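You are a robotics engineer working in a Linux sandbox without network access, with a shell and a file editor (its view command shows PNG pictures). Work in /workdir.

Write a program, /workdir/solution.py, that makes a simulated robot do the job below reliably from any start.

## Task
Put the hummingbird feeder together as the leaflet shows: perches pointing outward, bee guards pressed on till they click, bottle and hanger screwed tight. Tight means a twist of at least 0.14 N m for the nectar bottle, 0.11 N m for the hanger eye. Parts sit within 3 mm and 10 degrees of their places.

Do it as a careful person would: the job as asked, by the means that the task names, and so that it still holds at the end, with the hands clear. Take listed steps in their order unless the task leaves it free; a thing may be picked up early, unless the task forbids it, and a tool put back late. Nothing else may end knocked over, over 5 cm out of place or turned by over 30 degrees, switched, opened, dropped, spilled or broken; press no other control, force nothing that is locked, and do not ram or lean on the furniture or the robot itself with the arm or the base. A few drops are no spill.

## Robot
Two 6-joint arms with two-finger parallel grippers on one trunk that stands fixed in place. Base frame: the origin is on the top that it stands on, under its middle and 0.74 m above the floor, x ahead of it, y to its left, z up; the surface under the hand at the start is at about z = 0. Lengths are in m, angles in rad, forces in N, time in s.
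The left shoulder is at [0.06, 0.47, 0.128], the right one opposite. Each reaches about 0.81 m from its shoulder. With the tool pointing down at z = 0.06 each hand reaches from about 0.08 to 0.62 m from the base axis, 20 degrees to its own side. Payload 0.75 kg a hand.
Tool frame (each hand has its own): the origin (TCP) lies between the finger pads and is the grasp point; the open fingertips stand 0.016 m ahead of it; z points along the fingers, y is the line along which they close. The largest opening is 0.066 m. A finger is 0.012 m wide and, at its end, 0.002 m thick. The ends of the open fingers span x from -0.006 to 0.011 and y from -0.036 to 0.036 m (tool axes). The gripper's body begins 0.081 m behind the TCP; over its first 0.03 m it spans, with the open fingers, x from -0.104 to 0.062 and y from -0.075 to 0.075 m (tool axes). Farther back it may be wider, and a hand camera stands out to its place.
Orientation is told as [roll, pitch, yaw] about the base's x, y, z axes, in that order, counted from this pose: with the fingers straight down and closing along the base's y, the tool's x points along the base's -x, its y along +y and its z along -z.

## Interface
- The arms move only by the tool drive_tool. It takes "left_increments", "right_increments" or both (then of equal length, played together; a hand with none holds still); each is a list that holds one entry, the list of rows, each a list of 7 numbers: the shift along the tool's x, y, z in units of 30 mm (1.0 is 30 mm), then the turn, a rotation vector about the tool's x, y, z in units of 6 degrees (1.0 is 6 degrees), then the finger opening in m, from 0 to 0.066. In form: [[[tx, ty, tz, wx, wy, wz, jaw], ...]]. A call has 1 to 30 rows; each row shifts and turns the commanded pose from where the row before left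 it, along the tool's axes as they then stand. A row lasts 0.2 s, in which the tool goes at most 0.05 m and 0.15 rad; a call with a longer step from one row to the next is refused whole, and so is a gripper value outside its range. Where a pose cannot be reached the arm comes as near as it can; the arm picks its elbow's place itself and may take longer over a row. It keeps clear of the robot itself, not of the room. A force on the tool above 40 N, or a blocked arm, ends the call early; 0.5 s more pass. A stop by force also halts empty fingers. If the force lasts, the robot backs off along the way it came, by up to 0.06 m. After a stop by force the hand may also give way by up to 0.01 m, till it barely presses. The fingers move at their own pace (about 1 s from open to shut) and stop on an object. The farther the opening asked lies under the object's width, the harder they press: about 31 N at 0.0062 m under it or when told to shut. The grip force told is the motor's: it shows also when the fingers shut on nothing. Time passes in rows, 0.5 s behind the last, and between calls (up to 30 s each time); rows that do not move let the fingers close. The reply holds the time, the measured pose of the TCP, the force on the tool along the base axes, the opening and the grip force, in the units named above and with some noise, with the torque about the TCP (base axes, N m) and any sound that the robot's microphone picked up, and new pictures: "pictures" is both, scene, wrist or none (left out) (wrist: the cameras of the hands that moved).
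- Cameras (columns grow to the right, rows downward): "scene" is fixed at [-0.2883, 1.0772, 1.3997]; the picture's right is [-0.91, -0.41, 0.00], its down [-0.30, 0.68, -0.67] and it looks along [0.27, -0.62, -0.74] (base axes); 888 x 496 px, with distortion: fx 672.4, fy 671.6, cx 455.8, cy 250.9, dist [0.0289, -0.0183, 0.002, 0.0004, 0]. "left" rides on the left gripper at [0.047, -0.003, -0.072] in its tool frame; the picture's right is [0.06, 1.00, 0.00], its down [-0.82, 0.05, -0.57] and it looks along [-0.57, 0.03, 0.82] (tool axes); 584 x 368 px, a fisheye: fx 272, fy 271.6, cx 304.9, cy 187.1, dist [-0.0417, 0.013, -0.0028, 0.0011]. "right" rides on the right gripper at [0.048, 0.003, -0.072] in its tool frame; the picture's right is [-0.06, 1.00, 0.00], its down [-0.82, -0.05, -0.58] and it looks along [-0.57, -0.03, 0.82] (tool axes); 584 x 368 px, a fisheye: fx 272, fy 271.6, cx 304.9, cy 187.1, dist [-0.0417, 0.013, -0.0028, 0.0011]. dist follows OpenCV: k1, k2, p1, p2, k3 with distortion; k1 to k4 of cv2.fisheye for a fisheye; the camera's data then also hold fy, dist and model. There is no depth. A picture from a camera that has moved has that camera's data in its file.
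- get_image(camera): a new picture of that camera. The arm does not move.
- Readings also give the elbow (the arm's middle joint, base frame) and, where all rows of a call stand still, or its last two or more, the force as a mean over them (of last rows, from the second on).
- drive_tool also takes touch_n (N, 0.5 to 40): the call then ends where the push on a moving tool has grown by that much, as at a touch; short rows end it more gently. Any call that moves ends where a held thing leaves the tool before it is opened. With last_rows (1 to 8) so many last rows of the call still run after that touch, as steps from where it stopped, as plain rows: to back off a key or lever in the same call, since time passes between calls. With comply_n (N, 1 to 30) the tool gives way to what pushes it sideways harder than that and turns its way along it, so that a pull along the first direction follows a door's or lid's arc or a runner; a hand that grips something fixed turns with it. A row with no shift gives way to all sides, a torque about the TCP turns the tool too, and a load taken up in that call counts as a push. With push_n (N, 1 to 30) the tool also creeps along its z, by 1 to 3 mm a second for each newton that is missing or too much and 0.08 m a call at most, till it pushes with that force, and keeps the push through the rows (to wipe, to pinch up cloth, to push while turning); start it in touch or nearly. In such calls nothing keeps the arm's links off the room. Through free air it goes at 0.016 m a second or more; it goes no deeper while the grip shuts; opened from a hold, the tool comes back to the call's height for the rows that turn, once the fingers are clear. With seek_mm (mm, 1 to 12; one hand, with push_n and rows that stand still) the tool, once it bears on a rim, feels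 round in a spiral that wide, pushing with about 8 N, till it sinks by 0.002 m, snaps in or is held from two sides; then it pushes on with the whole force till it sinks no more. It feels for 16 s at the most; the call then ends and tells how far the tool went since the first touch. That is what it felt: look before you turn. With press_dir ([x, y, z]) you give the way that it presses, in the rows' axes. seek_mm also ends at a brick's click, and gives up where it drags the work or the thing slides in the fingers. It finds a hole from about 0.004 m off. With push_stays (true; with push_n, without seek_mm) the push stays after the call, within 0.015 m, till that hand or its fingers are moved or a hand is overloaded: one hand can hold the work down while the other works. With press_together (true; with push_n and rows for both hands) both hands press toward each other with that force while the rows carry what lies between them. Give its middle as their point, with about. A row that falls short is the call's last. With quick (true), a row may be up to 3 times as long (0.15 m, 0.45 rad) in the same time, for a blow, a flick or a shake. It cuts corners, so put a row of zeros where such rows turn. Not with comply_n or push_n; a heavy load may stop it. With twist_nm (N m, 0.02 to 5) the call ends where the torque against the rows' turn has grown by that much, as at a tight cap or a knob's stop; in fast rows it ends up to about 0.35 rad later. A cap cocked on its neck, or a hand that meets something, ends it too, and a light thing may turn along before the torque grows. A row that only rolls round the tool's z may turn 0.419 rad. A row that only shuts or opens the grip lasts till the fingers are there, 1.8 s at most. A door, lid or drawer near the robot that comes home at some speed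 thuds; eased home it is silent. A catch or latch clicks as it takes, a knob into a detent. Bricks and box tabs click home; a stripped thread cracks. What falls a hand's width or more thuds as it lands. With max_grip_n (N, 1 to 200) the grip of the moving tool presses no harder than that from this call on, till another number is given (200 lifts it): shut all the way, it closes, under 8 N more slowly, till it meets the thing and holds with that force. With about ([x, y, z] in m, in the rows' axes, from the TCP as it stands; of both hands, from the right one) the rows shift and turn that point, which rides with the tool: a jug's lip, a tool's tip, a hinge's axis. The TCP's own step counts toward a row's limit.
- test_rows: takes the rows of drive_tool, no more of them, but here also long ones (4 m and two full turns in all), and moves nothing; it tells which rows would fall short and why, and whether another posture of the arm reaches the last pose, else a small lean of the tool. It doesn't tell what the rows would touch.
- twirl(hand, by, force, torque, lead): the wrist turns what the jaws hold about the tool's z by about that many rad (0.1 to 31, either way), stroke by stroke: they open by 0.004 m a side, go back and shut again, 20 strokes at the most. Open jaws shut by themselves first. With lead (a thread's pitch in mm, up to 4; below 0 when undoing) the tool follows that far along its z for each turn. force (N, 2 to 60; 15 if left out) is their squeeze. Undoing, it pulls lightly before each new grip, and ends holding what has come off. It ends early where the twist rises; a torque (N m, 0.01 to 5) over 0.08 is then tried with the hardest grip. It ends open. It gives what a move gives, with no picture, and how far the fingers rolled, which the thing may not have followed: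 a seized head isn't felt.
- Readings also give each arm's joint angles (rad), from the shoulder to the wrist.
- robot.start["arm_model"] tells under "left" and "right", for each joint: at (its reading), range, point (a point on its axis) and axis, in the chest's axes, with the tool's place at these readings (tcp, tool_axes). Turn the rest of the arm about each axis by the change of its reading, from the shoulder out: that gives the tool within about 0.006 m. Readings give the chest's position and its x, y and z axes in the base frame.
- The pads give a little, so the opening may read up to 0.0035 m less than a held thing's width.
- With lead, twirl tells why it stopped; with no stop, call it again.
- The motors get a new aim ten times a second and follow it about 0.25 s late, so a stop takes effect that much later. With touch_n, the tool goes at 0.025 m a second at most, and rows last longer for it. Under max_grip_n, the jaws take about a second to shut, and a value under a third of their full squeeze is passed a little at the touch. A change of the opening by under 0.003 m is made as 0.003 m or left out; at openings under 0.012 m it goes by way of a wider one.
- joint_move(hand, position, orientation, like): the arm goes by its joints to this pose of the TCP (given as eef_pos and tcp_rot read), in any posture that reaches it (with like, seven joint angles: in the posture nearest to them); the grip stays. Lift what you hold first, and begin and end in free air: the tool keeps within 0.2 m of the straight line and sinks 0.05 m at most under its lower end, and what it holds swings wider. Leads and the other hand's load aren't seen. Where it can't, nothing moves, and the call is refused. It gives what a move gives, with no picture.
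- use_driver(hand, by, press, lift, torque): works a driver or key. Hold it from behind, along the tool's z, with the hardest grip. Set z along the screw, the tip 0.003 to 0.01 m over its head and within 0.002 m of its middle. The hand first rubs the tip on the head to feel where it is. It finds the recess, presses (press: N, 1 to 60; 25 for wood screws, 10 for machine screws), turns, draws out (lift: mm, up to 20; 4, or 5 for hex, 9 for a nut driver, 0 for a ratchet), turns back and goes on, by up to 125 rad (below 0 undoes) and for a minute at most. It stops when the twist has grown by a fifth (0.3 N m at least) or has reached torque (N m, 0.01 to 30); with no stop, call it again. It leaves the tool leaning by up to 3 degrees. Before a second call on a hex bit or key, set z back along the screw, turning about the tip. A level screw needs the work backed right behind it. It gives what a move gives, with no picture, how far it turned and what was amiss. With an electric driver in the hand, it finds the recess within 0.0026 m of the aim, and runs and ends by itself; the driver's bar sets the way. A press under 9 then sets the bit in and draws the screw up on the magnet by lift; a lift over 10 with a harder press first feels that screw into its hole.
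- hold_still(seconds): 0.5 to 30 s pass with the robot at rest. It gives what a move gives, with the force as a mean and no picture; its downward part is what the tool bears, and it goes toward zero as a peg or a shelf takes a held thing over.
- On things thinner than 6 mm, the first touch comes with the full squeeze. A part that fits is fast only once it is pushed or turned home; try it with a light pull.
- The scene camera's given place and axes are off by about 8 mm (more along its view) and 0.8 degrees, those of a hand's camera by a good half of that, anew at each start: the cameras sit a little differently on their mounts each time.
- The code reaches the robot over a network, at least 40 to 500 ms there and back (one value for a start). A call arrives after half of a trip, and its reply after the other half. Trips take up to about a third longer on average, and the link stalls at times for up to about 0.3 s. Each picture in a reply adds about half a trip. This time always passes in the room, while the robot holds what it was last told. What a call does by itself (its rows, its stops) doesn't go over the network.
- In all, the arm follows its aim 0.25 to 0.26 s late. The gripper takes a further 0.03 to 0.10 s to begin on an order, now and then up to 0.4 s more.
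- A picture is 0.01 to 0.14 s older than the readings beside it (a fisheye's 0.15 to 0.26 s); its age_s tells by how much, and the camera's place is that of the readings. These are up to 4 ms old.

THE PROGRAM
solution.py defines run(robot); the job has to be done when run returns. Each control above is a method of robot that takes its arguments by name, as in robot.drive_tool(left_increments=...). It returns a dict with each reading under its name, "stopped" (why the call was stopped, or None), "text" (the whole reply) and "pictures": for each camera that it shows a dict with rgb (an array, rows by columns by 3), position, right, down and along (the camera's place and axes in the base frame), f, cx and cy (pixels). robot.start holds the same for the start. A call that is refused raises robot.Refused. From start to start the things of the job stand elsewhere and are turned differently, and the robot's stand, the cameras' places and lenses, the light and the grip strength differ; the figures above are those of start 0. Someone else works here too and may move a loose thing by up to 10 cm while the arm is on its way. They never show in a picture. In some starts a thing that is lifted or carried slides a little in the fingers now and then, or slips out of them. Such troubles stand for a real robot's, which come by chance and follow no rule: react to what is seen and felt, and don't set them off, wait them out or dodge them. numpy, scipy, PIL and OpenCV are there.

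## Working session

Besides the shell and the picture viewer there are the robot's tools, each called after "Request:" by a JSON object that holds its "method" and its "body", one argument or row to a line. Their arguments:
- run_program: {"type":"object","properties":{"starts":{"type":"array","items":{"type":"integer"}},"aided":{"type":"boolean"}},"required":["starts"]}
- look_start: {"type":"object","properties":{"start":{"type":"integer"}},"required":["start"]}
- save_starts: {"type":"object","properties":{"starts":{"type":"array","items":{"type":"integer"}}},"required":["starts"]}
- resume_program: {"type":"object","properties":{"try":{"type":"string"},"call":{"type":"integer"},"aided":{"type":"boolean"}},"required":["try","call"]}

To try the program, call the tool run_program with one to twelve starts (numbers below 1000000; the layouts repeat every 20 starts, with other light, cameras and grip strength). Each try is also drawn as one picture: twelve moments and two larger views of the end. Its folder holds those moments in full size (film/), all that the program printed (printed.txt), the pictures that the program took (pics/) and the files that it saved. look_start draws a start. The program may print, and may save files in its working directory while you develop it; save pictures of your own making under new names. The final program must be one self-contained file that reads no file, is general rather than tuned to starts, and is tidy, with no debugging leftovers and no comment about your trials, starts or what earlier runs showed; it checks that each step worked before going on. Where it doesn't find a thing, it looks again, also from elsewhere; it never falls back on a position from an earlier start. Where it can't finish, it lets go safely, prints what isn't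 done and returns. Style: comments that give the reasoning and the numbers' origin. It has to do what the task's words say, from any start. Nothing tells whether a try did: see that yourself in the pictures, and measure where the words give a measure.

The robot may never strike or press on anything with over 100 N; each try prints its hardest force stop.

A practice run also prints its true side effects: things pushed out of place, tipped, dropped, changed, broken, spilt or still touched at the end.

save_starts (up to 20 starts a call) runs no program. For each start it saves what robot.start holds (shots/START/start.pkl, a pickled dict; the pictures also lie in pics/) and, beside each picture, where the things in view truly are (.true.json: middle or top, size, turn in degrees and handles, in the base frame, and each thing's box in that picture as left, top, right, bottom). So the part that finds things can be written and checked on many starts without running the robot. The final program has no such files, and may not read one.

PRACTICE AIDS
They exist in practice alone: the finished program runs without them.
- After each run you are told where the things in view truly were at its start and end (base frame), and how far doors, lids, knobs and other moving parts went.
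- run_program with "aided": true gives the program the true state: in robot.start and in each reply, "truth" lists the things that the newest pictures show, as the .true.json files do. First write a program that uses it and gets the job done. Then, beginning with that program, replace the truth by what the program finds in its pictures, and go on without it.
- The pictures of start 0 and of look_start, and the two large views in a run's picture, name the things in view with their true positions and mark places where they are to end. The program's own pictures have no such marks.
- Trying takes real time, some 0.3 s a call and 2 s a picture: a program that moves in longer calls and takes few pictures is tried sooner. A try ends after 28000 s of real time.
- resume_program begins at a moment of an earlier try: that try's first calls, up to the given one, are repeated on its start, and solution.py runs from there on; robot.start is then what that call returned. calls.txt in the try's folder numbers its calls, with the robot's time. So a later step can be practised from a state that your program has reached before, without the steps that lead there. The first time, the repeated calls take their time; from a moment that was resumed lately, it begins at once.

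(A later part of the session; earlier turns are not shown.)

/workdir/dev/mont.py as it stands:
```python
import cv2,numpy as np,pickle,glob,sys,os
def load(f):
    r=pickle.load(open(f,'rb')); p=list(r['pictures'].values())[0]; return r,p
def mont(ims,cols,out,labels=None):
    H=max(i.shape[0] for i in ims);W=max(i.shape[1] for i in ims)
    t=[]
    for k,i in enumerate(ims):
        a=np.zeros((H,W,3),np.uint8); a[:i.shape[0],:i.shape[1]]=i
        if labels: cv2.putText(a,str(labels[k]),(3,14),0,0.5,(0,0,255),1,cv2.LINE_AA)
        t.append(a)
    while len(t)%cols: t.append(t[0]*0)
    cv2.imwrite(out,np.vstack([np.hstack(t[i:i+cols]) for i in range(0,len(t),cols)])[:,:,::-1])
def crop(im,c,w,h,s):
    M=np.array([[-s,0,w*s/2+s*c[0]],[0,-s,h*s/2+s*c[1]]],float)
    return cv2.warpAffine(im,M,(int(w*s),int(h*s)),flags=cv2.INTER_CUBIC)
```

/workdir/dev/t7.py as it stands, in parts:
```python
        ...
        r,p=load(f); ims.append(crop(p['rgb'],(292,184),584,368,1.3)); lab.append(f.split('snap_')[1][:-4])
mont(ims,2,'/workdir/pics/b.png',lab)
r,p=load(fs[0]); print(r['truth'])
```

View /workdir/pics/a.png

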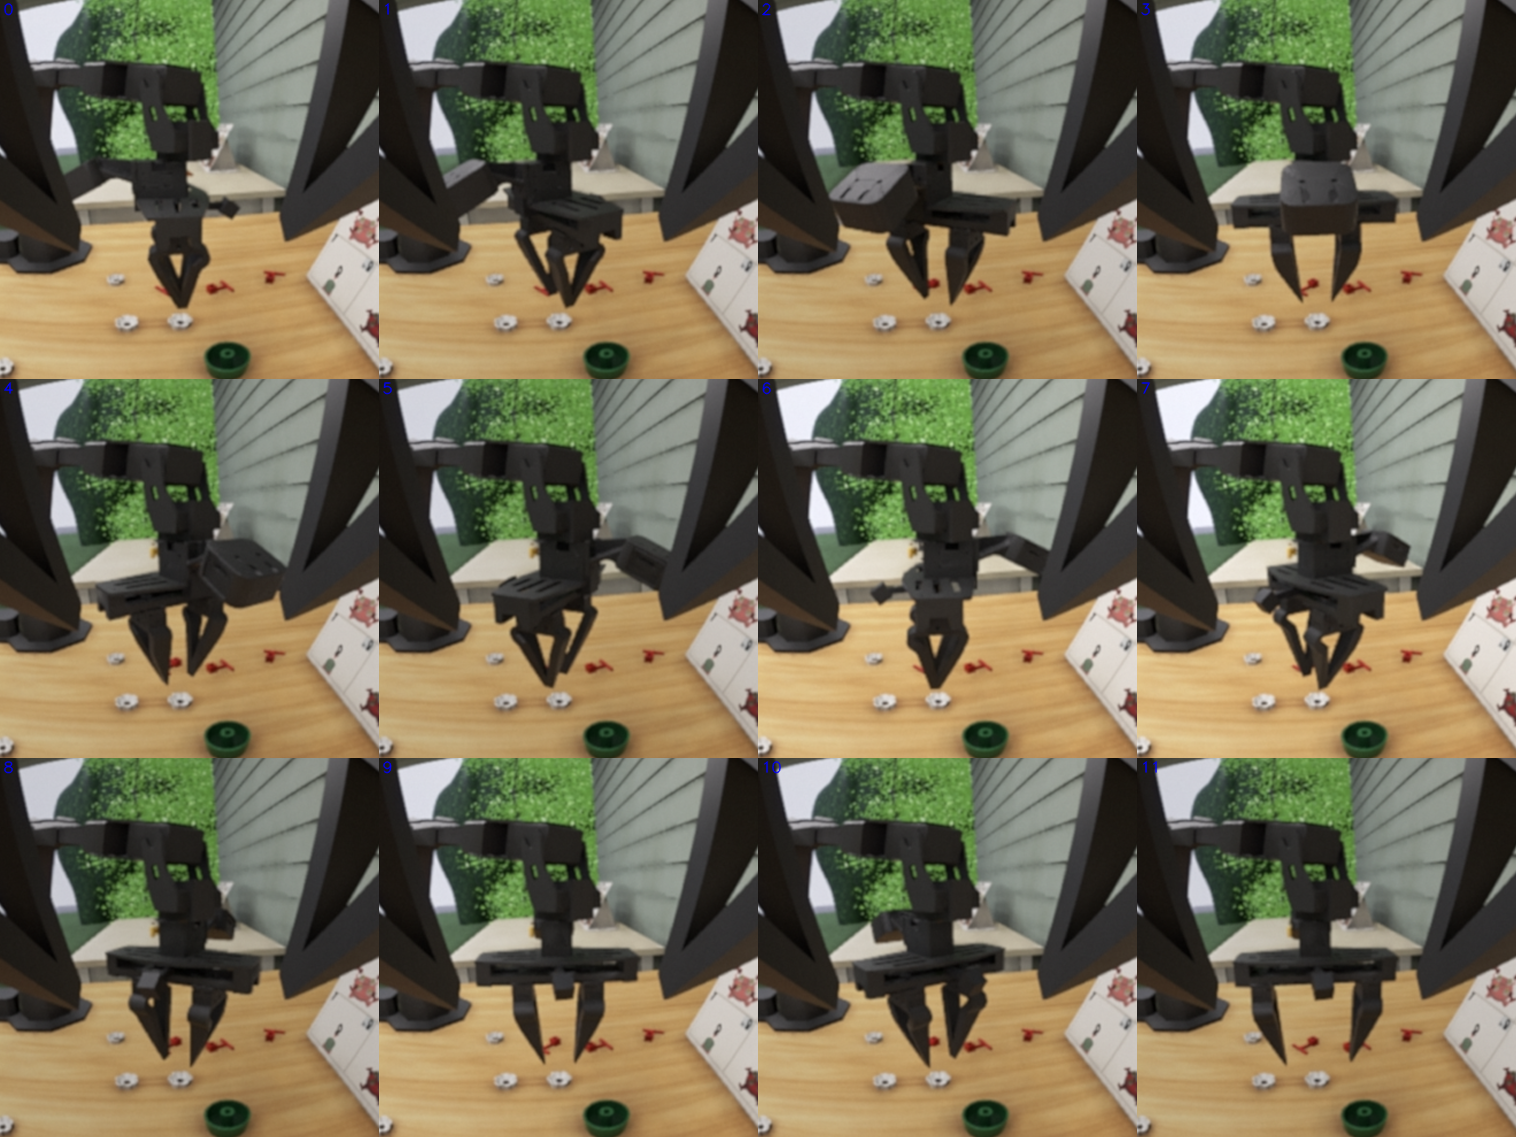

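```bash
mkdir -p /workdir/src; cd /workdir/src
cat > 10_geometry.py <<'E'
import itertools

import cv2
import numpy as np
from scipy.ndimage import gaussian_filter1d
from scipy.spatial.transform import Rotation

MM = 1e-3
DEG = np.pi / 180
HANDS = ("left", "right")


class Trouble(Exception):
    """A step did not work; the caller tries again or gives up."""


# ---------------------------------------------------------------------------
# Poses are 4 x 4 matrices; a twist is a shift followed by a rotation vector.
# ---------------------------------------------------------------------------

def frame(R=None, p=None):
    T = np.eye(4)
    if R is not None:
        T[:3, :3] = R
    if p is not None:
        T[:3, 3] = p
    return T


def shift(x=0.0, y=0.0, z=0.0):
    return frame(p=(x, y, z))


def turn(axis, angle):
    """Rotation about the axis 'x', 'y' or 'z'."""
    i, j = {"x": (1, 2), "y": (2, 0), "z": (0, 1)}[axis]
    T = np.eye(4)
    T[i, i] = T[j, j] = np.cos(angle)
    T[j, i] = np.sin(angle)
    T[i, j] = -T[j, i]
    return T


def inv(T):
    return frame(T[:3, :3].T, -T[:3, :3].T @ T[:3, 3])


def apply(T, points):
    return points @ T[:3, :3].T + T[:3, 3]


def twist(x):
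    return frame(Rotation.from_rotvec(x[3:]).as_matrix(), x[:3])


def untwist(T):
    return np.r_[T[:3, 3], Rotation.from_matrix(T[:3, :3]).as_rotvec()]


def on_table(x, y, yaw):
    return shift(x, y) @ turn("z", yaw)


def heading(T):
    return np.arctan2(T[1, 0], T[0, 0])


def wrap(angle, period=2 * np.pi):
    return (angle + period / 2) % period - period / 2


def norm(v):
    return np.linalg.norm(v, axis=-1)


def between(A, B, share):
    """The pose that share of the way from A to B."""
    return A @ twist(share * untwist(inv(A) @ B))


# The tool pose that the robot reports as roll = pitch = yaw = 0.
DOWN = np.diag([-1.0, 1.0, -1.0, 1.0])
E
cat > 20_kinematics.py <<'E'


# ---------------------------------------------------------------------------
# Kinematics. Lengths and ranges are those of robot.start["arm_model"]; the
# six joints are waist, shoulder, elbow, forearm roll, wrist pitch, hand roll.
# ---------------------------------------------------------------------------

SIDE = {"left": -1, "right": 1}          # the left arm mirrors the right one
SHOULDER = {hand: np.array([0.06, -0.47 * side, 0.1281]) for hand, side in SIDE.items()}
UPPER_ARM = np.array([0.06, 0.0, 0.3])
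FOREARM = 0.3
WRIST_TO_TCP = 0.19968

# Narrower than the true ranges: off the stops, off the stretched elbow
# (0.196) and off the straight wrist (0), where the arm cannot be steered.
JOINT_LOW = np.array([-1.6, -1.4, 0.50, -2.0, 0.40, -2.95])
JOINT_HIGH = np.array([2.6, 1.17, 2.75, 2.0, 2.12, 2.95])


def links(hand, q):
    """The frames behind each of the six joints, and the tool's."""
    side = SIDE[hand]
    waist = frame(p=SHOULDER[hand]) @ turn("z", side * q[0])
    shoulder = waist @ turn("y", q[1])
    elbow = shoulder @ frame(p=UPPER_ARM) @ turn("y", q[2])
    forearm = elbow @ shift(z=FOREARM) @ turn("z", side * q[3])
    wrist = forearm @ turn("y", q[4])
    roll = wrist @ turn("z", side * q[5])
    return waist, shoulder, elbow, forearm, wrist, roll, roll @ shift(z=WRIST_TO_TCP)


def forward(hand, q):
    return links(hand, q)[-1]


def inverse(hand, T):
    """Joint angles (elbow up, wrist bent down) for a tool pose, or None."""
    wrist = T[:3, 3] - T[:3, 2] * WRIST_TO_TCP - SHOULDER[hand]
    upper, crank = norm(UPPER_ARM), np.arctan2(UPPER_ARM[0], UPPER_ARM[2])
    cos = (wrist @ wrist - upper ** 2 - FOREARM ** 2) / (2 * upper * FOREARM)
    if abs(cos) > 1:
        return None
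    bend = np.arccos(cos)
    waist = np.arctan2(wrist[1], wrist[0])
    shoulder = (np.arctan2(np.hypot(wrist[0], wrist[1]), wrist[2]) - crank
                - np.arctan2(FOREARM * np.sin(bend), upper + FOREARM * cos))
    M = (turn("z", waist) @ turn("y", shoulder + bend + crank)).T @ T
    side = SIDE[hand]
    return np.array([side * waist, shoulder, bend + crank, side * np.arctan2(M[1, 2], M[0, 2]),
                     np.arccos(np.clip(M[2, 2], -1, 1)), side * np.arctan2(M[2, 1], -M[2, 0])])


def joint_axes(hand, q):
    """A point on each joint's axis and its direction, in the base frame."""
    frames, side = links(hand, q)[:6], SIDE[hand]
    axes = [F[:3, 1] if k in (1, 2, 4) else side * F[:3, 2] for k, F in enumerate(frames)]
    return np.array([F[:3, 3] for F in frames]), np.array(axes)


def reading(reply, hand):
    """The six joint angles; the reply's third is a place holder."""
    return np.delete(reply[hand + "_joint angles"], 2)
E
cat > 30_vision.py <<'E'


# ---------------------------------------------------------------------------
# Vision: a thing's pose is found by fitting the outline of its model to the
# edges in a hand camera's picture.
# ---------------------------------------------------------------------------

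class Picture:
    """A fisheye picture and its lens."""

    def __init__(self, data):
        self.rgb = data["rgb"].astype(np.float32)
        self.size = np.array(self.rgb.shape[1::-1])
        self.focal = np.array([data["f"], data["fy"]])
        self.centre = np.array([data["cx"], data["cy"]])
        self.dist = np.array(data["dist"])

    def stretch(self, angle):
        return 1 + angle ** 2 * np.polyval(self.dist[3::-1], angle ** 2)

    def project(self, points):
        radius = np.hypot(points[..., 0], points[..., 1]) + 1e-12
        angle = np.arctan2(radius, points[..., 2])
        scale = angle * self.stretch(angle) / radius
        return points[..., :2] * scale[..., None] * self.focal + self.centre

    def rays(self, pixels):
        flat = (np.asarray(pixels, float) - self.centre) / self.focal
        angle = radius = norm(flat) + 1e-12
        for _ in range(5):
            angle = radius / self.stretch(angle)
        return np.concatenate([flat * (np.sin(angle) / radius)[..., None],
                               np.cos(angle)[..., None]], -1)

    def inside(self, pixels, margin=4):
        """Within the frame and the lens's image circle (about 283 px)."""
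        return (((pixels > margin) & (pixels < self.size - 1 - margin)).all(-1)
                & (norm(pixels - self.centre) < 268 - margin))

    def sample(self, pixels):
        pixels = pixels.astype(np.float32)
        return cv2.remap(self.rgb, pixels[..., 0], pixels[..., 1], cv2.INTER_CUBIC,
                         borderMode=cv2.BORDER_REPLICATE)

    def edges(self, pixels, normals, reach):
        """The four strongest colour edges along each normal within reach:
        their offsets, strengths, and the colours just inside and outside."""
        steps = np.arange(-reach - 3, reach + 3.01, 0.5)
        line = pixels[:, None] + normals[:, None] * steps[:, None]
        along = (normals[:, ::-1] * [1, -1])[:, None]
        colour = sum(self.sample(line + k * along) for k in (-1, 0, 1)) / 3
        # Green counts most: it is the sharpest and least noisy channel.
        slope = norm(gaussian_filter1d(colour, 1.3, axis=1, order=1) * [1.4, 2.0, 1.2])
        core = slope[:, 6:-6]
        peaks = np.where((core > slope[:, 5:-7]) & (core >= slope[:, 7:-5]) & (core > 2.5), core, 0)
        i, j = np.arange(len(pixels))[:, None], np.argsort(-peaks, 1)[:, :4]
        strength, j = peaks[i, j], j + 6
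        a, b, c = slope[i, j - 1], slope[i, j], slope[i, j + 1]
        offset = steps[j] + 0.25 * (a - c) / np.minimum(a - 2 * b + c, -1e-6)
        return offset, strength, colour[i, j - 4], colour[i, j + 4]


def skin(rings, colour=None):
    """A solid from rings of points (rings x points x 3): its vertices, its
    four-cornered faces, and its edges with the faces on their two sides."""
    count, n = rings.shape[:2]
    i, j = (a.ravel() for a in np.meshgrid(np.arange(count - 1), np.arange(n), indexing="ij"))
    faces = np.stack([i * n + j, i * n + (j + 1) % n, (i + 1) * n + (j + 1) % n, (i + 1) * n + j], 1)
    lengthwise = np.stack([faces[:, 0], faces[:, 3], i * n + j, i * n + (j - 1) % n], 1)
    around = np.stack([faces[:, 0], faces[:, 1], i * n + j, (i - 1) * n + j], 1)[i > 0]
    return rings.reshape(-1, 3), faces, np.vstack([lengthwise, around]), colour


def lathe(profile, n, colour=None, T=np.eye(4), scale=(1, 1)):
    """A solid of revolution from (radius, height) pairs in mm, which run
    outward, upward and inward. With n = 4 the radius is a box's half width."""
    radius, height = np.array(profile, float).T[..., None] * MM
    angle = (np.arange(n) + 0.5) * 2 * np.pi / n
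    radius = radius * (np.sqrt(2) if n == 4 else 1 + (np.pi / n) ** 2 / 3)
    rings = np.stack([radius * np.cos(angle) * scale[0], radius * np.sin(angle) * scale[1],
                      height * np.ones(n)], -1)
    return skin(apply(T, rings), colour)


class Mesh:
    def __init__(self, solids):
        self.colours = [solid[3] for solid in solids]
        first_vertex = np.cumsum([0] + [len(solid[0]) for solid in solids])
        first_face = np.cumsum([0] + [len(solid[1]) for solid in solids])
        self.vertices = np.vstack([solid[0] for solid in solids])
        self.faces = np.vstack([solid[1] + v for solid, v in zip(solids, first_vertex)])
        self.edges = np.vstack([solid[2] + [v, v, f, f]
                                for solid, v, f in zip(solids, first_vertex, first_face)])
        self.solid_of = np.repeat(np.arange(len(solids)), np.diff(first_face))
        corners = self.vertices[self.faces]
        normals = np.cross(corners[:, 2] - corners[:, 0], corners[:, 3] - corners[:, 1])
        self.normals = normals / (norm(normals)[:, None] + 1e-18)
        self.middles = corners.mean(1)
        a, b = self.edges[:, 2], self.edges[:, 3]
        self.crease = (self.normals[a] * self.normals[b]).sum(1) < 0.6
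        self.convex = ((self.middles[b] - self.middles[a]) * (self.normals[b] - self.normals[a])).sum(1) > 0

    def depth(self, T, rays):
        """Distance along each ray to the mesh at T (camera frame); inf for a miss."""
        vertices, normals = apply(T, self.vertices), self.normals @ T[:3, :3].T
        plane = (normals * apply(T, self.middles)).sum(1)
        facing = np.nonzero((plane < 0) & (vertices[self.faces][..., 2].min(1) > 0.002))[0]
        flat = (vertices[:, :2] / np.maximum(vertices[:, 2:], 1e-4))[self.faces[facing]]
        low, high, aim = flat.min(1), flat.max(1), rays[:, :2] / rays[:, 2:]
        i, j = np.nonzero((aim[:, :1] >= low[:, 0]) & (aim[:, :1] <= high[:, 0])
                          & (aim[:, 1:] >= low[:, 1]) & (aim[:, 1:] <= high[:, 1]))
        a = flat[j] - aim[i, None]
        b = np.roll(a, -1, 1)
        hit = (a[..., 0] * b[..., 1] - a[..., 1] * b[..., 0] <= 1e-12).all(1)
        i, face = i[hit], facing[j[hit]]
        depth = np.full(len(rays), np.inf)
        np.minimum.at(depth, i, plane[face] / (normals[face] * rays[i]).sum(1))
        return depth

    def outline(self, picture, T, covers=(), spacing=2.5):
        """Points on the visible contours and creases of the mesh at T. covers
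        lists (mesh, pose) of what may stand in front, all in the camera frame."""
        front = ((inv(T)[:3, 3] - self.middles) * self.normals).sum(1) > 0
        one, other = front[self.edges[:, 2]], front[self.edges[:, 3]]
        edge = np.nonzero(((one != other) & self.convex) | (one & other & self.crease))[0]
        A, B = (apply(T, self.vertices[self.edges[edge, k]]) for k in (0, 1))
        length = norm(picture.project(A) - picture.project(B)) * (np.minimum(A[:, 2], B[:, 2]) > 0.01)
        total = np.cumsum(length)
        at = np.arange(spacing / 2, length.sum() - 1e-6, spacing)
        k = np.searchsorted(total, at)
        share = (1 - (total[k] - at) / length[k])[:, None]
        edge, points = edge[k], A[k] + share * (B[k] - A[k])
        face = np.where(one[edge], self.edges[edge, 2], self.edges[edge, 3])
        pixels = picture.project(points)
        tangent = picture.project(points + 0.01 * (B[k] - A[k])) - pixels
        normals = tangent[:, ::-1] * [1, -1] / norm(tangent)[:, None]
        inward = picture.project(points + 0.05 * (apply(T, self.middles[face]) - points)) - pixels
        normals *= np.where((inward * normals).sum(1) > 0, -1, 1)[:, None]
        distance = norm(points)
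        seen = picture.inside(pixels) & (self.depth(T, points / distance[:, None]) > distance - 1.2 * MM)
        for mesh, pose in covers:
            for side in (-3, 3):
                seen[seen] = (mesh.depth(pose, picture.rays((pixels + side * normals)[seen]))
                              > distance[seen] - 0.5 * MM)
        contour = one[edge] != other[edge]
        outer = contour & np.isinf(self.depth(T, picture.rays(pixels + normals)))
        found = dict(points=apply(inv(T), points), pixels=pixels, normals=normals, contour=contour,
                     outer=outer, solid=self.solid_of[face], edge=edge, share=share)
        return {name: values[seen] for name, values in found.items()}

    def matches(self, picture, line, reach):
        """The picture's edges near each outline point; those whose colours
        cannot belong to the thing get strength 0."""
        offset, strength, inner, outer = picture.edges(line["pixels"], line["normals"], reach)
        fits = np.zeros(offset.shape, bool)
        for colour in set(self.colours) - {None}:
            own = np.isin(line["solid"], [k for k, c in enumerate(self.colours) if c is colour])
            a, b = colour(inner[own]), colour(outer[own])
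            fits[own] = np.where(line["outer"][own, None], a & ~b, a | b)
        if reach < 5:
            fits &= strength > 0.3 * strength.max(1, keepdims=True)
        return np.where(fits, offset, 1e3), strength * fits


class Fit:
    """A pose in the camera frame, refined on the picture's edges.

    spread gives the standard deviations of the guess as a twist in the
    thing's own axes (or, with axes, in those); reaches are the distances in
    pixels over which edges are sought, round by round."""

    def __init__(self, mesh, picture, guess, spread, covers=(), reaches=(6, 4, 2.5, 2), axes=np.eye(4)):
        self.pose, self.count, self.share = guess, 0, 0.0
        change = np.kron(np.eye(2), axes[:3, :3])
        prior = change @ np.diag(1 / np.square(spread)) @ change.T
        self.information = np.zeros((6, 6))
        for reach in reaches:
            line = mesh.outline(picture, self.pose, covers)
            if len(line["pixels"]) < 8:
                return
            offset, strength = mesh.matches(picture, line, reach)
            every = np.arange(len(offset))
            for _ in range(4):
                points = apply(self.pose, line["points"])
                moved = [((picture.project(points + step) - line["pixels"]) * line["normals"]).sum(1)
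                         for step in np.r_[np.zeros((1, 3)), 1e-5 * np.eye(3)]]
                slope = (np.array(moved[1:]) - moved[0]).T / 1e-5 @ self.pose[:3, :3]
                J = np.c_[slope, np.cross(line["points"], slope)]
                miss = moved[0][:, None] - offset
                nearest = np.abs(miss).argmin(1)
                miss = miss[every, nearest]
                weight = (np.minimum(strength[every, nearest] / 15, 1)
                          / (1 + (miss / max(0.5, reach / 3)) ** 2) ** 2)
                self.information = J.T @ (J * weight[:, None])
                pull = J.T @ (weight * miss) + prior @ untwist(inv(guess) @ self.pose)
                self.pose = self.pose @ twist(-np.linalg.solve(self.information + prior, pull))
        self.line, self.good = line, np.abs(miss) < 0.9
        self.count = int(self.good[line["outer"]].sum())
        self.share = self.count / max(line["outer"].sum(), 1)
E
cat > 40_models.py <<'E'


def is_red(c):
    return (c[..., 0] > 1.3 * c[..., 1]) & (c[..., 0] - c[..., 1] > 3 * (c[..., 1] - c[..., 2]) + 10)


def is_dark(c):
    return (c.max(-1) < 75) & (c[..., 0] < 1.6 * c[..., 1] + 6)


def basin_mesh():
    solids = [lathe([(0, 0), (53, 0), (57, 3), (60, 7), (63, 11), (65.7, 15), (66.6, 19), (66.4, 22.5),
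                     (65.2, 25.5), (63.9, 28), (19.45, 28), (19.45, 46), (16.55, 46), (16.55, 24.7),
                     (0, 24.7)], 64, is_red)]
    for k in range(4):
        spoke = turn("z", k * np.pi / 2)
        solids += [
            lathe([(5.5, 28.01), (4.55, 28.01), (4.55, 38.8), (3, 40), (1.85, 40), (1.85, 28), (0, 28)],
                  16, is_red, spoke @ shift(46 * MM)),
            lathe([(3.9, 4.51), (2.9, 4.51), (2.9, 15.1), (1.9, 17.2), (0, 17.2)],
                  4, is_red, spoke @ shift(79 * MM)),
            lathe([(0, 0), (1, 0), (1, 4.5), (0, 4.5)], 4, is_red, spoke @ shift(63.9 * MM), (23.9, 7.8))]
    return Mesh(solids)
E
cat > 50_calibration.py <<'E'


# ---------------------------------------------------------------------------
# Calibration. The hand lies some degrees from where it is read, mostly
# because each joint's zero is off. Pictures of the basin from several sides
# give these zeros and the seat of each camera.
# ---------------------------------------------------------------------------

class Calibration:
    # Expected size of the six zero errors, then of the camera's seat (shift,
    # turn); together they make the 2 to 6 degrees that the robot is known for.
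    SPREAD = np.r_[0.02, 0.01, 0.015, 0.05, 0.04, 0.05, [3 * MM] * 3, [0.007] * 3]
    # What is left over in a single view: encoder steps and sag.
    SCATTER = np.diag(np.r_[[0.4 * MM] * 3, [0.002] * 3] ** 2)

    def __init__(self, start):
        self.errors = {hand: np.zeros(12) for hand in HANDS}
        self.seat = {}
        for hand in HANDS:
            data = start["pictures"][hand]
            U, _, V = np.linalg.svd(np.array([data["right"], data["down"], data["along"]]).T)
            tool = frame(Rotation.from_euler("xyz", start[hand + "_tcp_rot"]).as_matrix(),
                         start[hand + "_eef_pos"]) @ DOWN
            self.seat[hand] = inv(tool) @ frame(U @ V, data["position"])
        self.places = []        # x, y, yaw of the basin wherever it has stood
        self.views = []

    def zeros(self, hand):
        return self.errors[hand][:6]

    def mount(self, hand):
        """The camera in the tool frame."""
        return self.seat[hand] @ twist(self.errors[hand][6:])

    def camera(self, hand, read):
        return forward(hand, read + self.zeros(hand)) @ self.mount(hand)

    def add(self, hand, read, fit):
        covariance = 4 * np.linalg.inv(fit.information + np.eye(6)) + self.SCATTER
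        self.views.append((hand, read, fit.pose, np.linalg.inv(covariance), len(self.places) - 1))

    def solve(self):
        """Gauss-Newton over all views; returns each view's misfit in sigmas."""
        size = 24 + 3 * len(self.places)
        prior = np.r_[np.tile(self.SPREAD ** -2, 2), np.zeros(size - 24)]
        for round_ in range(8):
            H = np.diag(prior + 1e-3)
            pull = prior * np.r_[self.errors["left"], self.errors["right"], np.zeros(size - 24)]
            misfits = []
            for hand, read, seen, weight, place in self.views:
                basin, camera = on_table(*self.places[place]), self.camera(hand, read)
                miss = untwist(inv(seen) @ inv(camera) @ basin)
                points, axes = joint_axes(hand, read + self.zeros(hand))
                points = np.r_[points, np.tile(camera[:3, 3], (6, 1))]
                axes = np.r_[axes, np.zeros((3, 3)), camera[:3, :3].T]
                shifts = np.cross(axes, basin[:3, 3] - points)
                shifts[6:9] = camera[:3, :3].T
                J = np.zeros((6, size))
                first = 12 * HANDS.index(hand)
                J[:, first:first + 12] = -np.c_[shifts @ basin[:3, :3], axes @ basin[:3, :3]].T
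                J[:3, 24 + 3 * place:26 + 3 * place] = basin[:2, :3].T
                J[5, 26 + 3 * place] = 1
                misfits.append(np.sqrt(miss @ weight @ miss / 6))
                weight = weight / (1 + (misfits[-1] / 2) ** 2 * (round_ > 1))
                H += J.T @ weight @ J
                pull += J.T @ weight @ miss
            step = -np.linalg.solve(H, pull)
            for k, hand in enumerate(HANDS):
                self.errors[hand] = self.errors[hand] + step[12 * k:12 * k + 12]
            self.places = list(np.array(self.places) + step[24:].reshape(-1, 3))
        self.covariance = np.linalg.inv(H)
        return np.array(misfits)
E
cd /workdir; cat > dev/lib.py <<'E'
import glob,pickle,sys,os,time
for _f in sorted(glob.glob('/workdir/src/[1-9]*.py')): exec(compile(open(_f).read(),_f,'exec'))
exec(open('/workdir/dev/mont.py').read())
np.set_printoptions(precision=2,suppress=True,linewidth=200)
def draw(pic,items,c=None,w=584,h=368,sc=2):
    c=(292,184) if c is None else c
    M=np.array([[-sc,0,w*sc/2+sc*c[0]],[0,-sc,h*sc/2+sc*c[1]]],float)
    im=cv2.warpAffine(pic.rgb.clip(0,255).astype(np.uint8),M,(int(w*sc),int(h*sc)),flags=cv2.INTER_CUBIC)
    for uv,col in items:
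        for p in uv@M[:,:2].T+M[:,2]: cv2.circle(im,(int(p[0]*16),int(p[1]*16)),11,col,-1,cv2.LINE_AA,4)
    return im
def drawfit(pic,f,w=200,h=160,sc=2):
    uv=f.line['pixels']; return draw(pic,[(uv[f.good],(0,255,0)),(uv[~f.good],(0,80,255))],(uv.max(0)+uv.min(0))/2,w,h,sc)
E
cat > dev/t10.py <<'E'
exec(open('/workdir/dev/lib.py').read())
# offline calibration of the exploration runs, from the true basin
def coarse(m,pic,T,mask,rng=45):
    dt=np.minimum(cv2.distanceTransform(1-cv2.morphologyEx(mask.astype(np.uint8),cv2.MORPH_GRADIENT,np.ones((2,2))),cv2.DIST_L2,3),8)
    o=m.outline(pic,T,spacing=5); uv=o['pixels'][o['outer']]; c=uv.mean(0); best=(1e9,)
    for s in(0.85,0.9,0.95,1,1.05,1.1,1.16):
      for a in (-0.1,0,0.1):
        q=(uv-c)@turn('z',a)[:2,:2].T*s+c
        g=np.stack(np.meshgrid(*[np.arange(-rng,rng+1,2)]*2),-1).reshape(-1,1,2); z=np.round(q+g).astype(int)
        e=dt[z[...,1].clip(0,367),z[...,0].clip(0,583)].mean(1); k=e.argmin()
        if e[k]<best[0]: best=(e[k],q+g[k])
    X=o['points'][o['outer']]
    from scipy.optimize import least_squares
    x=least_squares(lambda x:np.r_[(pic.project(apply(T@twist(x),X))-best[1]).ravel(),x[3:]*50],np.zeros(6)).x
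    return T@twist(x)
m=basin_mesh(); out={}
for run in('007_start14','007_start11','006_start14','006_start11','006_start2','006_start37'):
    fs=sorted(glob.glob(f'/workdir/runs/{run}/snap*')); S=[(f.split('_')[-1][:-4],)+load(f) for f in fs]
    st={'pictures':{}}
    for h,r,p in S:
        st['pictures'][h]=p
        for k in('_tcp_rot','_eef_pos'): st[h+k]=r[h+k]
    cal=Calibration(st); t0=time.time(); sh=[]
    for h,r,p in S:
        b=[t for t in r['truth'] if t['name']=='feeder basin']
        if not b: continue
        b=np.r_[b[0]['centre'][:2],b[0]['yaw']*DEG]
        if not cal.places or norm(b[:2]-cal.places[-1][:2])>0.02: cal.places.append(b)
        pic=Picture(p); q=reading(r,h); T=inv(cal.camera(h,q))@on_table(*cal.places[-1])
        if sum(v[0]==h for v in cal.views)<3: T=coarse(m,pic,T,is_red(pic.rgb))
        f=Fit(m,pic,T,[.02]*3+[.1]*3,reaches=(10,8,5,3,2,2)); sh.append(f.share)
        if f.share>0.6: cal.add(h,q,f); mis=cal.solve()
    print(run,len(S),len(cal.views),round(time.time()-t0,1),np.median(sh),np.percentile(mis,[50,90,100]),np.array(cal.places)*[1e3,1e3,1/DEG],b*[1e3,1e3,1/DEG])
    for h in HANDS: print('  ',cal.errors[h]*1e3)
    out[run]=dict(errors=cal.errors,seat=cal.seat)
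pickle.dump(out,open('/workdir/pics/cal.pkl','wb'))
E
python3 dev/t10.py
```

```text
007_start14 20 20 3.7 0.7961519313200491 [0.75 0.89 1.07] [[ 211.83  -66.68 -165.7 ]] [ 205.  -68. -166.]
   [-29.8   -9.13   9.18  37.49   6.77 -36.02  -0.04  -2.34  -2.27   0.12   2.8    2.84]
   [-12.7    0.63 -12.69  34.68  -8.44 -16.51   0.03  -1.68  -2.86  -4.92  -2.84  -2.43]
007_start11 20 20 3.6 0.8682647716277984 [0.69 1.1  1.26] [[286.55 -35.04  -3.53]] [292. -37.  -4.]
   [ -7.07   6.13  -6.14 -11.8   61.09 -56.77   2.33   0.33   2.2   -0.54   1.36   1.58]
   [ 32.97   2.97  -2.49 -51.08  -2.49 -64.06   1.8    2.14   8.1   -3.73   1.77  -0.82]
006_start14 56 53 8.8 0.8070861515159429 [0.82 1.09 1.4 ] [[ 208.56  -66.67 -165.32]] [ 205.  -68. -166.]
   [-24.02  -8.93  12.05  36.88   6.07 -21.93  -0.23  -2.78  -3.35  -3.8    1.86   1.89]
   [ -5.42  -6.12  -3.83  33.25 -14.23 -14.32  -0.17  -1.05  -2.41  -2.33  -0.03  -0.33]
006_start11 56 46 8.6 0.8181882209318705 [0.63 1.1  1.46] [[287.52 -34.65  -3.53]] [292. -37.  -4.]
   [ -9.7    4.71  -3.09 -10.43  58.26 -59.36   3.14   0.39   2.3    0.67  -0.81  -0.14]
   [ 32.54   4.51  -4.07 -51.76  -3.44 -63.84   1.92   1.93   8.26  -7.03   3.12   0.11]
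006_start2 56 50 8.6 0.8186813186813187 [0.7  1.13 1.73] [[263.03  71.62  13.  ]] [265.  68.  12.]
   [ -6.85  -1.8   -4.27 -26.71  47.86  -6.42   1.4    2.8   -4.69   3.01   1.64   0.87]
   [ 41.29   4.43  -2.87 -59.25 -53.11 -70.85  -0.47  -0.75  -0.57 -11.09  -4.4   -4.63]
006_start37 56 53 8.8 0.8355585600811222 [0.7  1.08 1.66] [[332.83  30.84 -98.09]
 [332.46  32.38 -98.19]] [330.  33. -98.]
   [ 26.53   5.55  -7.31 -61.71 -15.14 -35.82  -0.07  -2.18  -1.87  -8.01   5.95   5.05]
   [ 12.31  -8.58   6.2  -32.77 -19.04 -20.42   2.65  -1.31  -4.28  -9.1    4.58   1.89]
```

```bash
cd /workdir; cat > dev/t11.py <<'E'
exec(open('/workdir/dev/lib.py').read())
C=pickle.load(open('/workdir/pics/cal.pkl','rb'))
ims=[]
for run in ('007_start14','007_start11'):
  cal=Calibration.__new__(Calibration); cal.__dict__.update(C[run])
  fs=sorted(glob.glob(f'/workdir/runs/{run}/grip*'))
  g=np.stack(np.meshgrid(np.arange(-130,91,2.),np.arange(-100,101,2.),np.arange(-250,31,2.),indexing='ij'),-1); X=g.reshape(-1,3)*MM
  keep=np.arange(len(X)); bad=np.zeros(len(X),int)
  for f in fs[:11]:
    r,p=load(f); pic=Picture(p); T=inv(cal.camera('right',reading(r,'right')))@forward('left',reading(r,'left')+cal.zeros('left'))
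    uv=np.round(pic.project(apply(T,X[keep]))).astype(int); c=pic.rgb[uv[:,1].clip(0,367),uv[:,0].clip(0,583)]
    bad[keep]+=(c.max(1)>115)&(c.max(1)-c.min(1)>25)|(c.max(1)>150); keep=keep[bad[keep]<1]
  V=np.zeros(len(X),bool); V[keep]=1; V=V.reshape(g.shape[:3])
  for ax,lo in((1,-130),(0,-100)):
    im=cv2.resize((255-np.minimum(V.sum(ax).T,1)*60-np.minimum(V.sum(ax).T*5,150)).astype(np.uint8),None,fx=6,fy=6,interpolation=cv2.INTER_NEAREST); im=np.dstack([im]*3)
    for v in range(-240,100,20):
        x=int((v-lo)*3+3); cv2.line(im,(x,0),(x,2000),(255,150,150),1); cv2.putText(im,str(v),(x,830),0,.4,(0,0,255))
        y=int((v+250)*3+3); cv2.line(im,(0,y),(2000,y),(255,150,150),1); cv2.putText(im,str(v),(0,y),0,.4,(0,0,255))
    ims.append(im)
mont(ims[:2],2,'/workdir/pics/a.png'); mont(ims[2:],2,'/workdir/pics/b.png')
E
python3 dev/t11.py
```

```text
(no output)
```

View /workdir/pics/a.png

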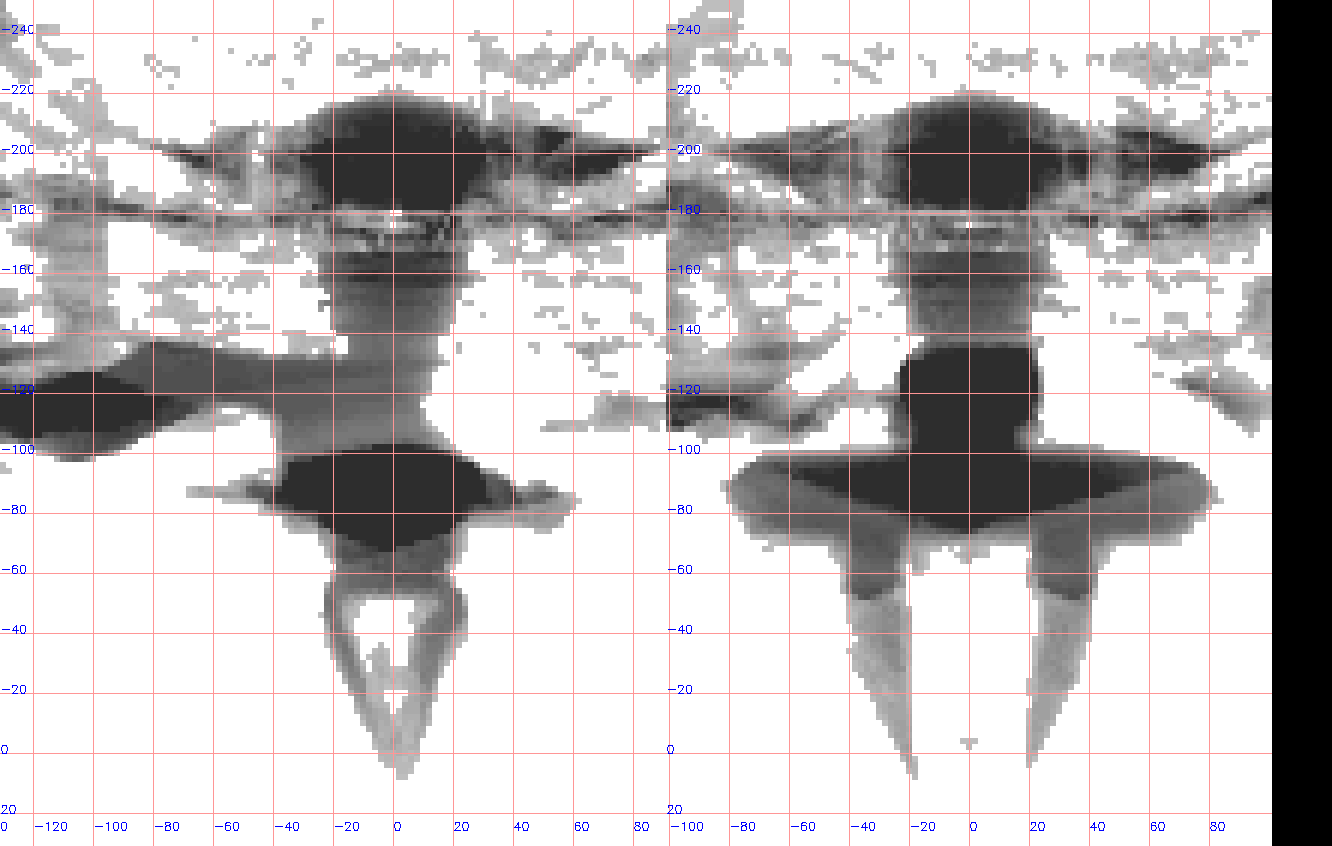

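```bash
cd /workdir; cat > dev/bundle.py <<'E'
def bundle(build,P,free,items,sched=(6,4,3,2,2),start=1,damp=1.0,step=0.02,verbose=True):
    """items: dict(pic,pose,spread,[covers],[build args]) ; geometry parameters P and a pose per item"""
    P=dict(P)
    for it in items: it.setdefault('guess',it['pose'])
    def pts(m,l): E=m.edges[l['edge']]; return m.vertices[E[:,0]]*(1-l['share'])+m.vertices[E[:,1]]*l['share']
    for k,L in enumerate(sched):
        keys=list({it.get('key') for it in items}); mk=lambda P:{q:(build(P) if q is None else build(P,q)) for q in keys}
        M=mk(P)
        for it in items:
            m=M[it.get('key')]; it['line']=m.outline(it['pic'],it['pose'],it.get('covers',()))
            if len(it['line']['pixels'])>5: it['off'],it['st']=m.matches(it['pic'],it['line'],L)
        use=[it for it in items if len(it['line']['pixels'])>5]
        fr=free if k>=start else []
        for inner in range(3):
            M=mk(P); Ms=[mk({**P,q:P[q]+step}) for q in fr]; n=len(fr)
            S=np.eye(n)*damp; b=np.zeros(n); back=[]; rs=[]
            for it in use:
                l,p,T=it['line'],it['pic'],it['pose']; f=lambda X,T:((p.project(apply(T,X))-l['pixels'])*l['normals']).sum(1)
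                X=pts(M[it.get('key')],l); d=f(X,T); r=d[:,None]-it['off']; j=np.abs(r).argmin(1); i=np.arange(len(r)); r=r[i,j]
                w=np.minimum(it['st'][i,j]/15,1)/(1+(r/max(.5,L/3))**2)**2
                A=np.array([(f(pts(mm[it.get('key')],l),T)-d)/step for mm in Ms]).reshape(n,len(d)).T; B=np.array([(f(X,T@twist(e*1e-5))-d)/1e-5 for e in np.eye(6)]).T
                pr=np.diag(1/np.square(it['spread'])); Hb=np.linalg.inv(B.T@(B*w[:,None])+pr); AB=A.T@(B*w[:,None]); gb=B.T@(w*r)+pr@untwist(inv(it['guess'])@T)
                S+=A.T@(A*w[:,None])-AB@Hb@AB.T; b+=A.T@(w*r)-AB@Hb@gb; back.append((Hb,AB,gb)); it['good']=np.abs(r)<0.8; rs.append(it['good'].mean())
            x=-np.linalg.solve(S,b) if n else b
            for q,v in zip(fr,x): P[q]+=v
            for it,(Hb,AB,gb) in zip(use,back): it['pose']=it['pose']@twist(-Hb@(gb+AB.T@x))
        if verbose: print(k,L,np.mean(rs).round(2))
    print({k:round(float(v),2) for k,v in P.items()})
    return P
def showitems(items,out,w=200,h=160,sc=2,cols=4):
    ims=[]
    for it in items:
        uv=it['line']['pixels']
        if len(uv)>5: ims.append(draw(it['pic'],[(uv[it['good']],(0,255,0)),(uv[~it['good']],(0,80,255))],(uv.max(0)+uv.min(0))/2,w,h,sc))
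    mont(ims,cols,out)
def calib(run):
    cal=Calibration.__new__(Calibration); cal.__dict__.update(pickle.load(open('/workdir/pics/cal.pkl','rb'))[run]); return cal
E
cat > dev/t12.py <<'E'
exec(open('/workdir/dev/lib.py').read()); exec(open('/workdir/dev/bundle.py').read())
def dark(c): return (c.max(-1)<95)&(c[...,0]<1.8*c[...,1]+6)
P=dict(zt=14,a0=-3.5,b0=5,i0=0,t0=1.5, a1=-13,b1=15,i1=2,t1=14, a2=-23,b2=24,i2=4,t2=25,z2=-45, a3=-21,b3=21,i3=5,t3=27)
def build(P,op):
    g=type('o',(),P); S=[]
    for s in(1,-1):
        R=[]
        for z,a,b,i,t in((-75,g.a3,g.b3,g.i3,g.t3),(g.z2,g.a2,g.b2,g.i2,g.t2),(-15,g.a1,g.b1,g.i1,g.t1),(g.zt,g.a0,g.b0,g.i0,g.t0),(g.zt,0,0,.5,.5)):
            y0,y1=sorted((s*(op/2+i),s*(op/2+t)))
            R.append([(b,y1,z),(a,y1,z),(a,y0,z),(b,y0,z)])
        S.append(skin(np.array(R)*MM,dark))
    return Mesh(S)
items=[]
for run in('006_start14','006_start11','006_start2'):
    cal=calib(run)
    for h in HANDS:
        for j in(0.066,0.045,0.03,0.015):
            r=pickle.load(open(f'/workdir/runs/{run}/jaw_{h}_{j}.pkl','rb'))
            items.append(dict(pic=Picture(r['pictures'][h]),pose=inv(cal.mount(h)),spread=[3e-4]*3+[3e-3]*3,key=round(r[h+'_opening']*1e3,1)))
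n=len(items)
for run in('007_start14','007_start11'):
    cal=calib(run)
    for f in sorted(glob.glob(f'/workdir/runs/{run}/grip*')):
        r,p=load(f); items.append(dict(pic=Picture(p),pose=inv(cal.camera('right',reading(r,'right')))@forward('left',reading(r,'left')+cal.zeros('left')),spread=[1e-3]*3+[5e-3]*3,key=round(r['left_opening']*1e3,0)))
P=bundle(build,P,[k for k in P],items,(10,8,6,4,3,3,2,2),0)
showitems([items[k] for k in(0,2,5,11)],'/workdir/pics/a.png',584,300,1.3,2); showitems(items[n:n+12],'/workdir/pics/b.png',150,130,2.4,4)
print(np.array([untwist(inv(i['guess'])@i['pose']) for i in items[:n:4]])*1e3)
E
python3 dev/t12.py
```

```text
0 10 0.47
1 8 0.58
2 6 0.59
3 4 0.57
4 3 0.58
5 3 0.58
6 2 0.58
7 2 0.57
{'zt': 15.92, 'a0': -1.56, 'b0': 8.39, 'i0': -0.05, 't0': 1.45, 'a1': -12.89, 'b1': 14.44, 'i1': 3.14, 't1': 15.63, 'a2': -24.23, 'b2': 20.89, 'i2': 6.32, 't2': 28.68, 'z2': -46.28, 'a3': -19.14, 'b3': 22.23, 'i3': 3.6, 't3': 25.14}
[[ 0.3  -0.17 -0.08  0.39 -1.91 -0.56]
 [ 0.33 -0.35 -0.8  -3.75 -0.26  2.76]
 [ 0.02  0.27  0.27  4.38  0.72  0.68]
 [-0.15  0.19  0.16 -1.91  0.69  0.15]
 [-0.15 -0.42 -0.19  1.87  2.23  0.92]
 [-0.05  0.11  0.38 -1.52  1.29 -6.28]]
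```

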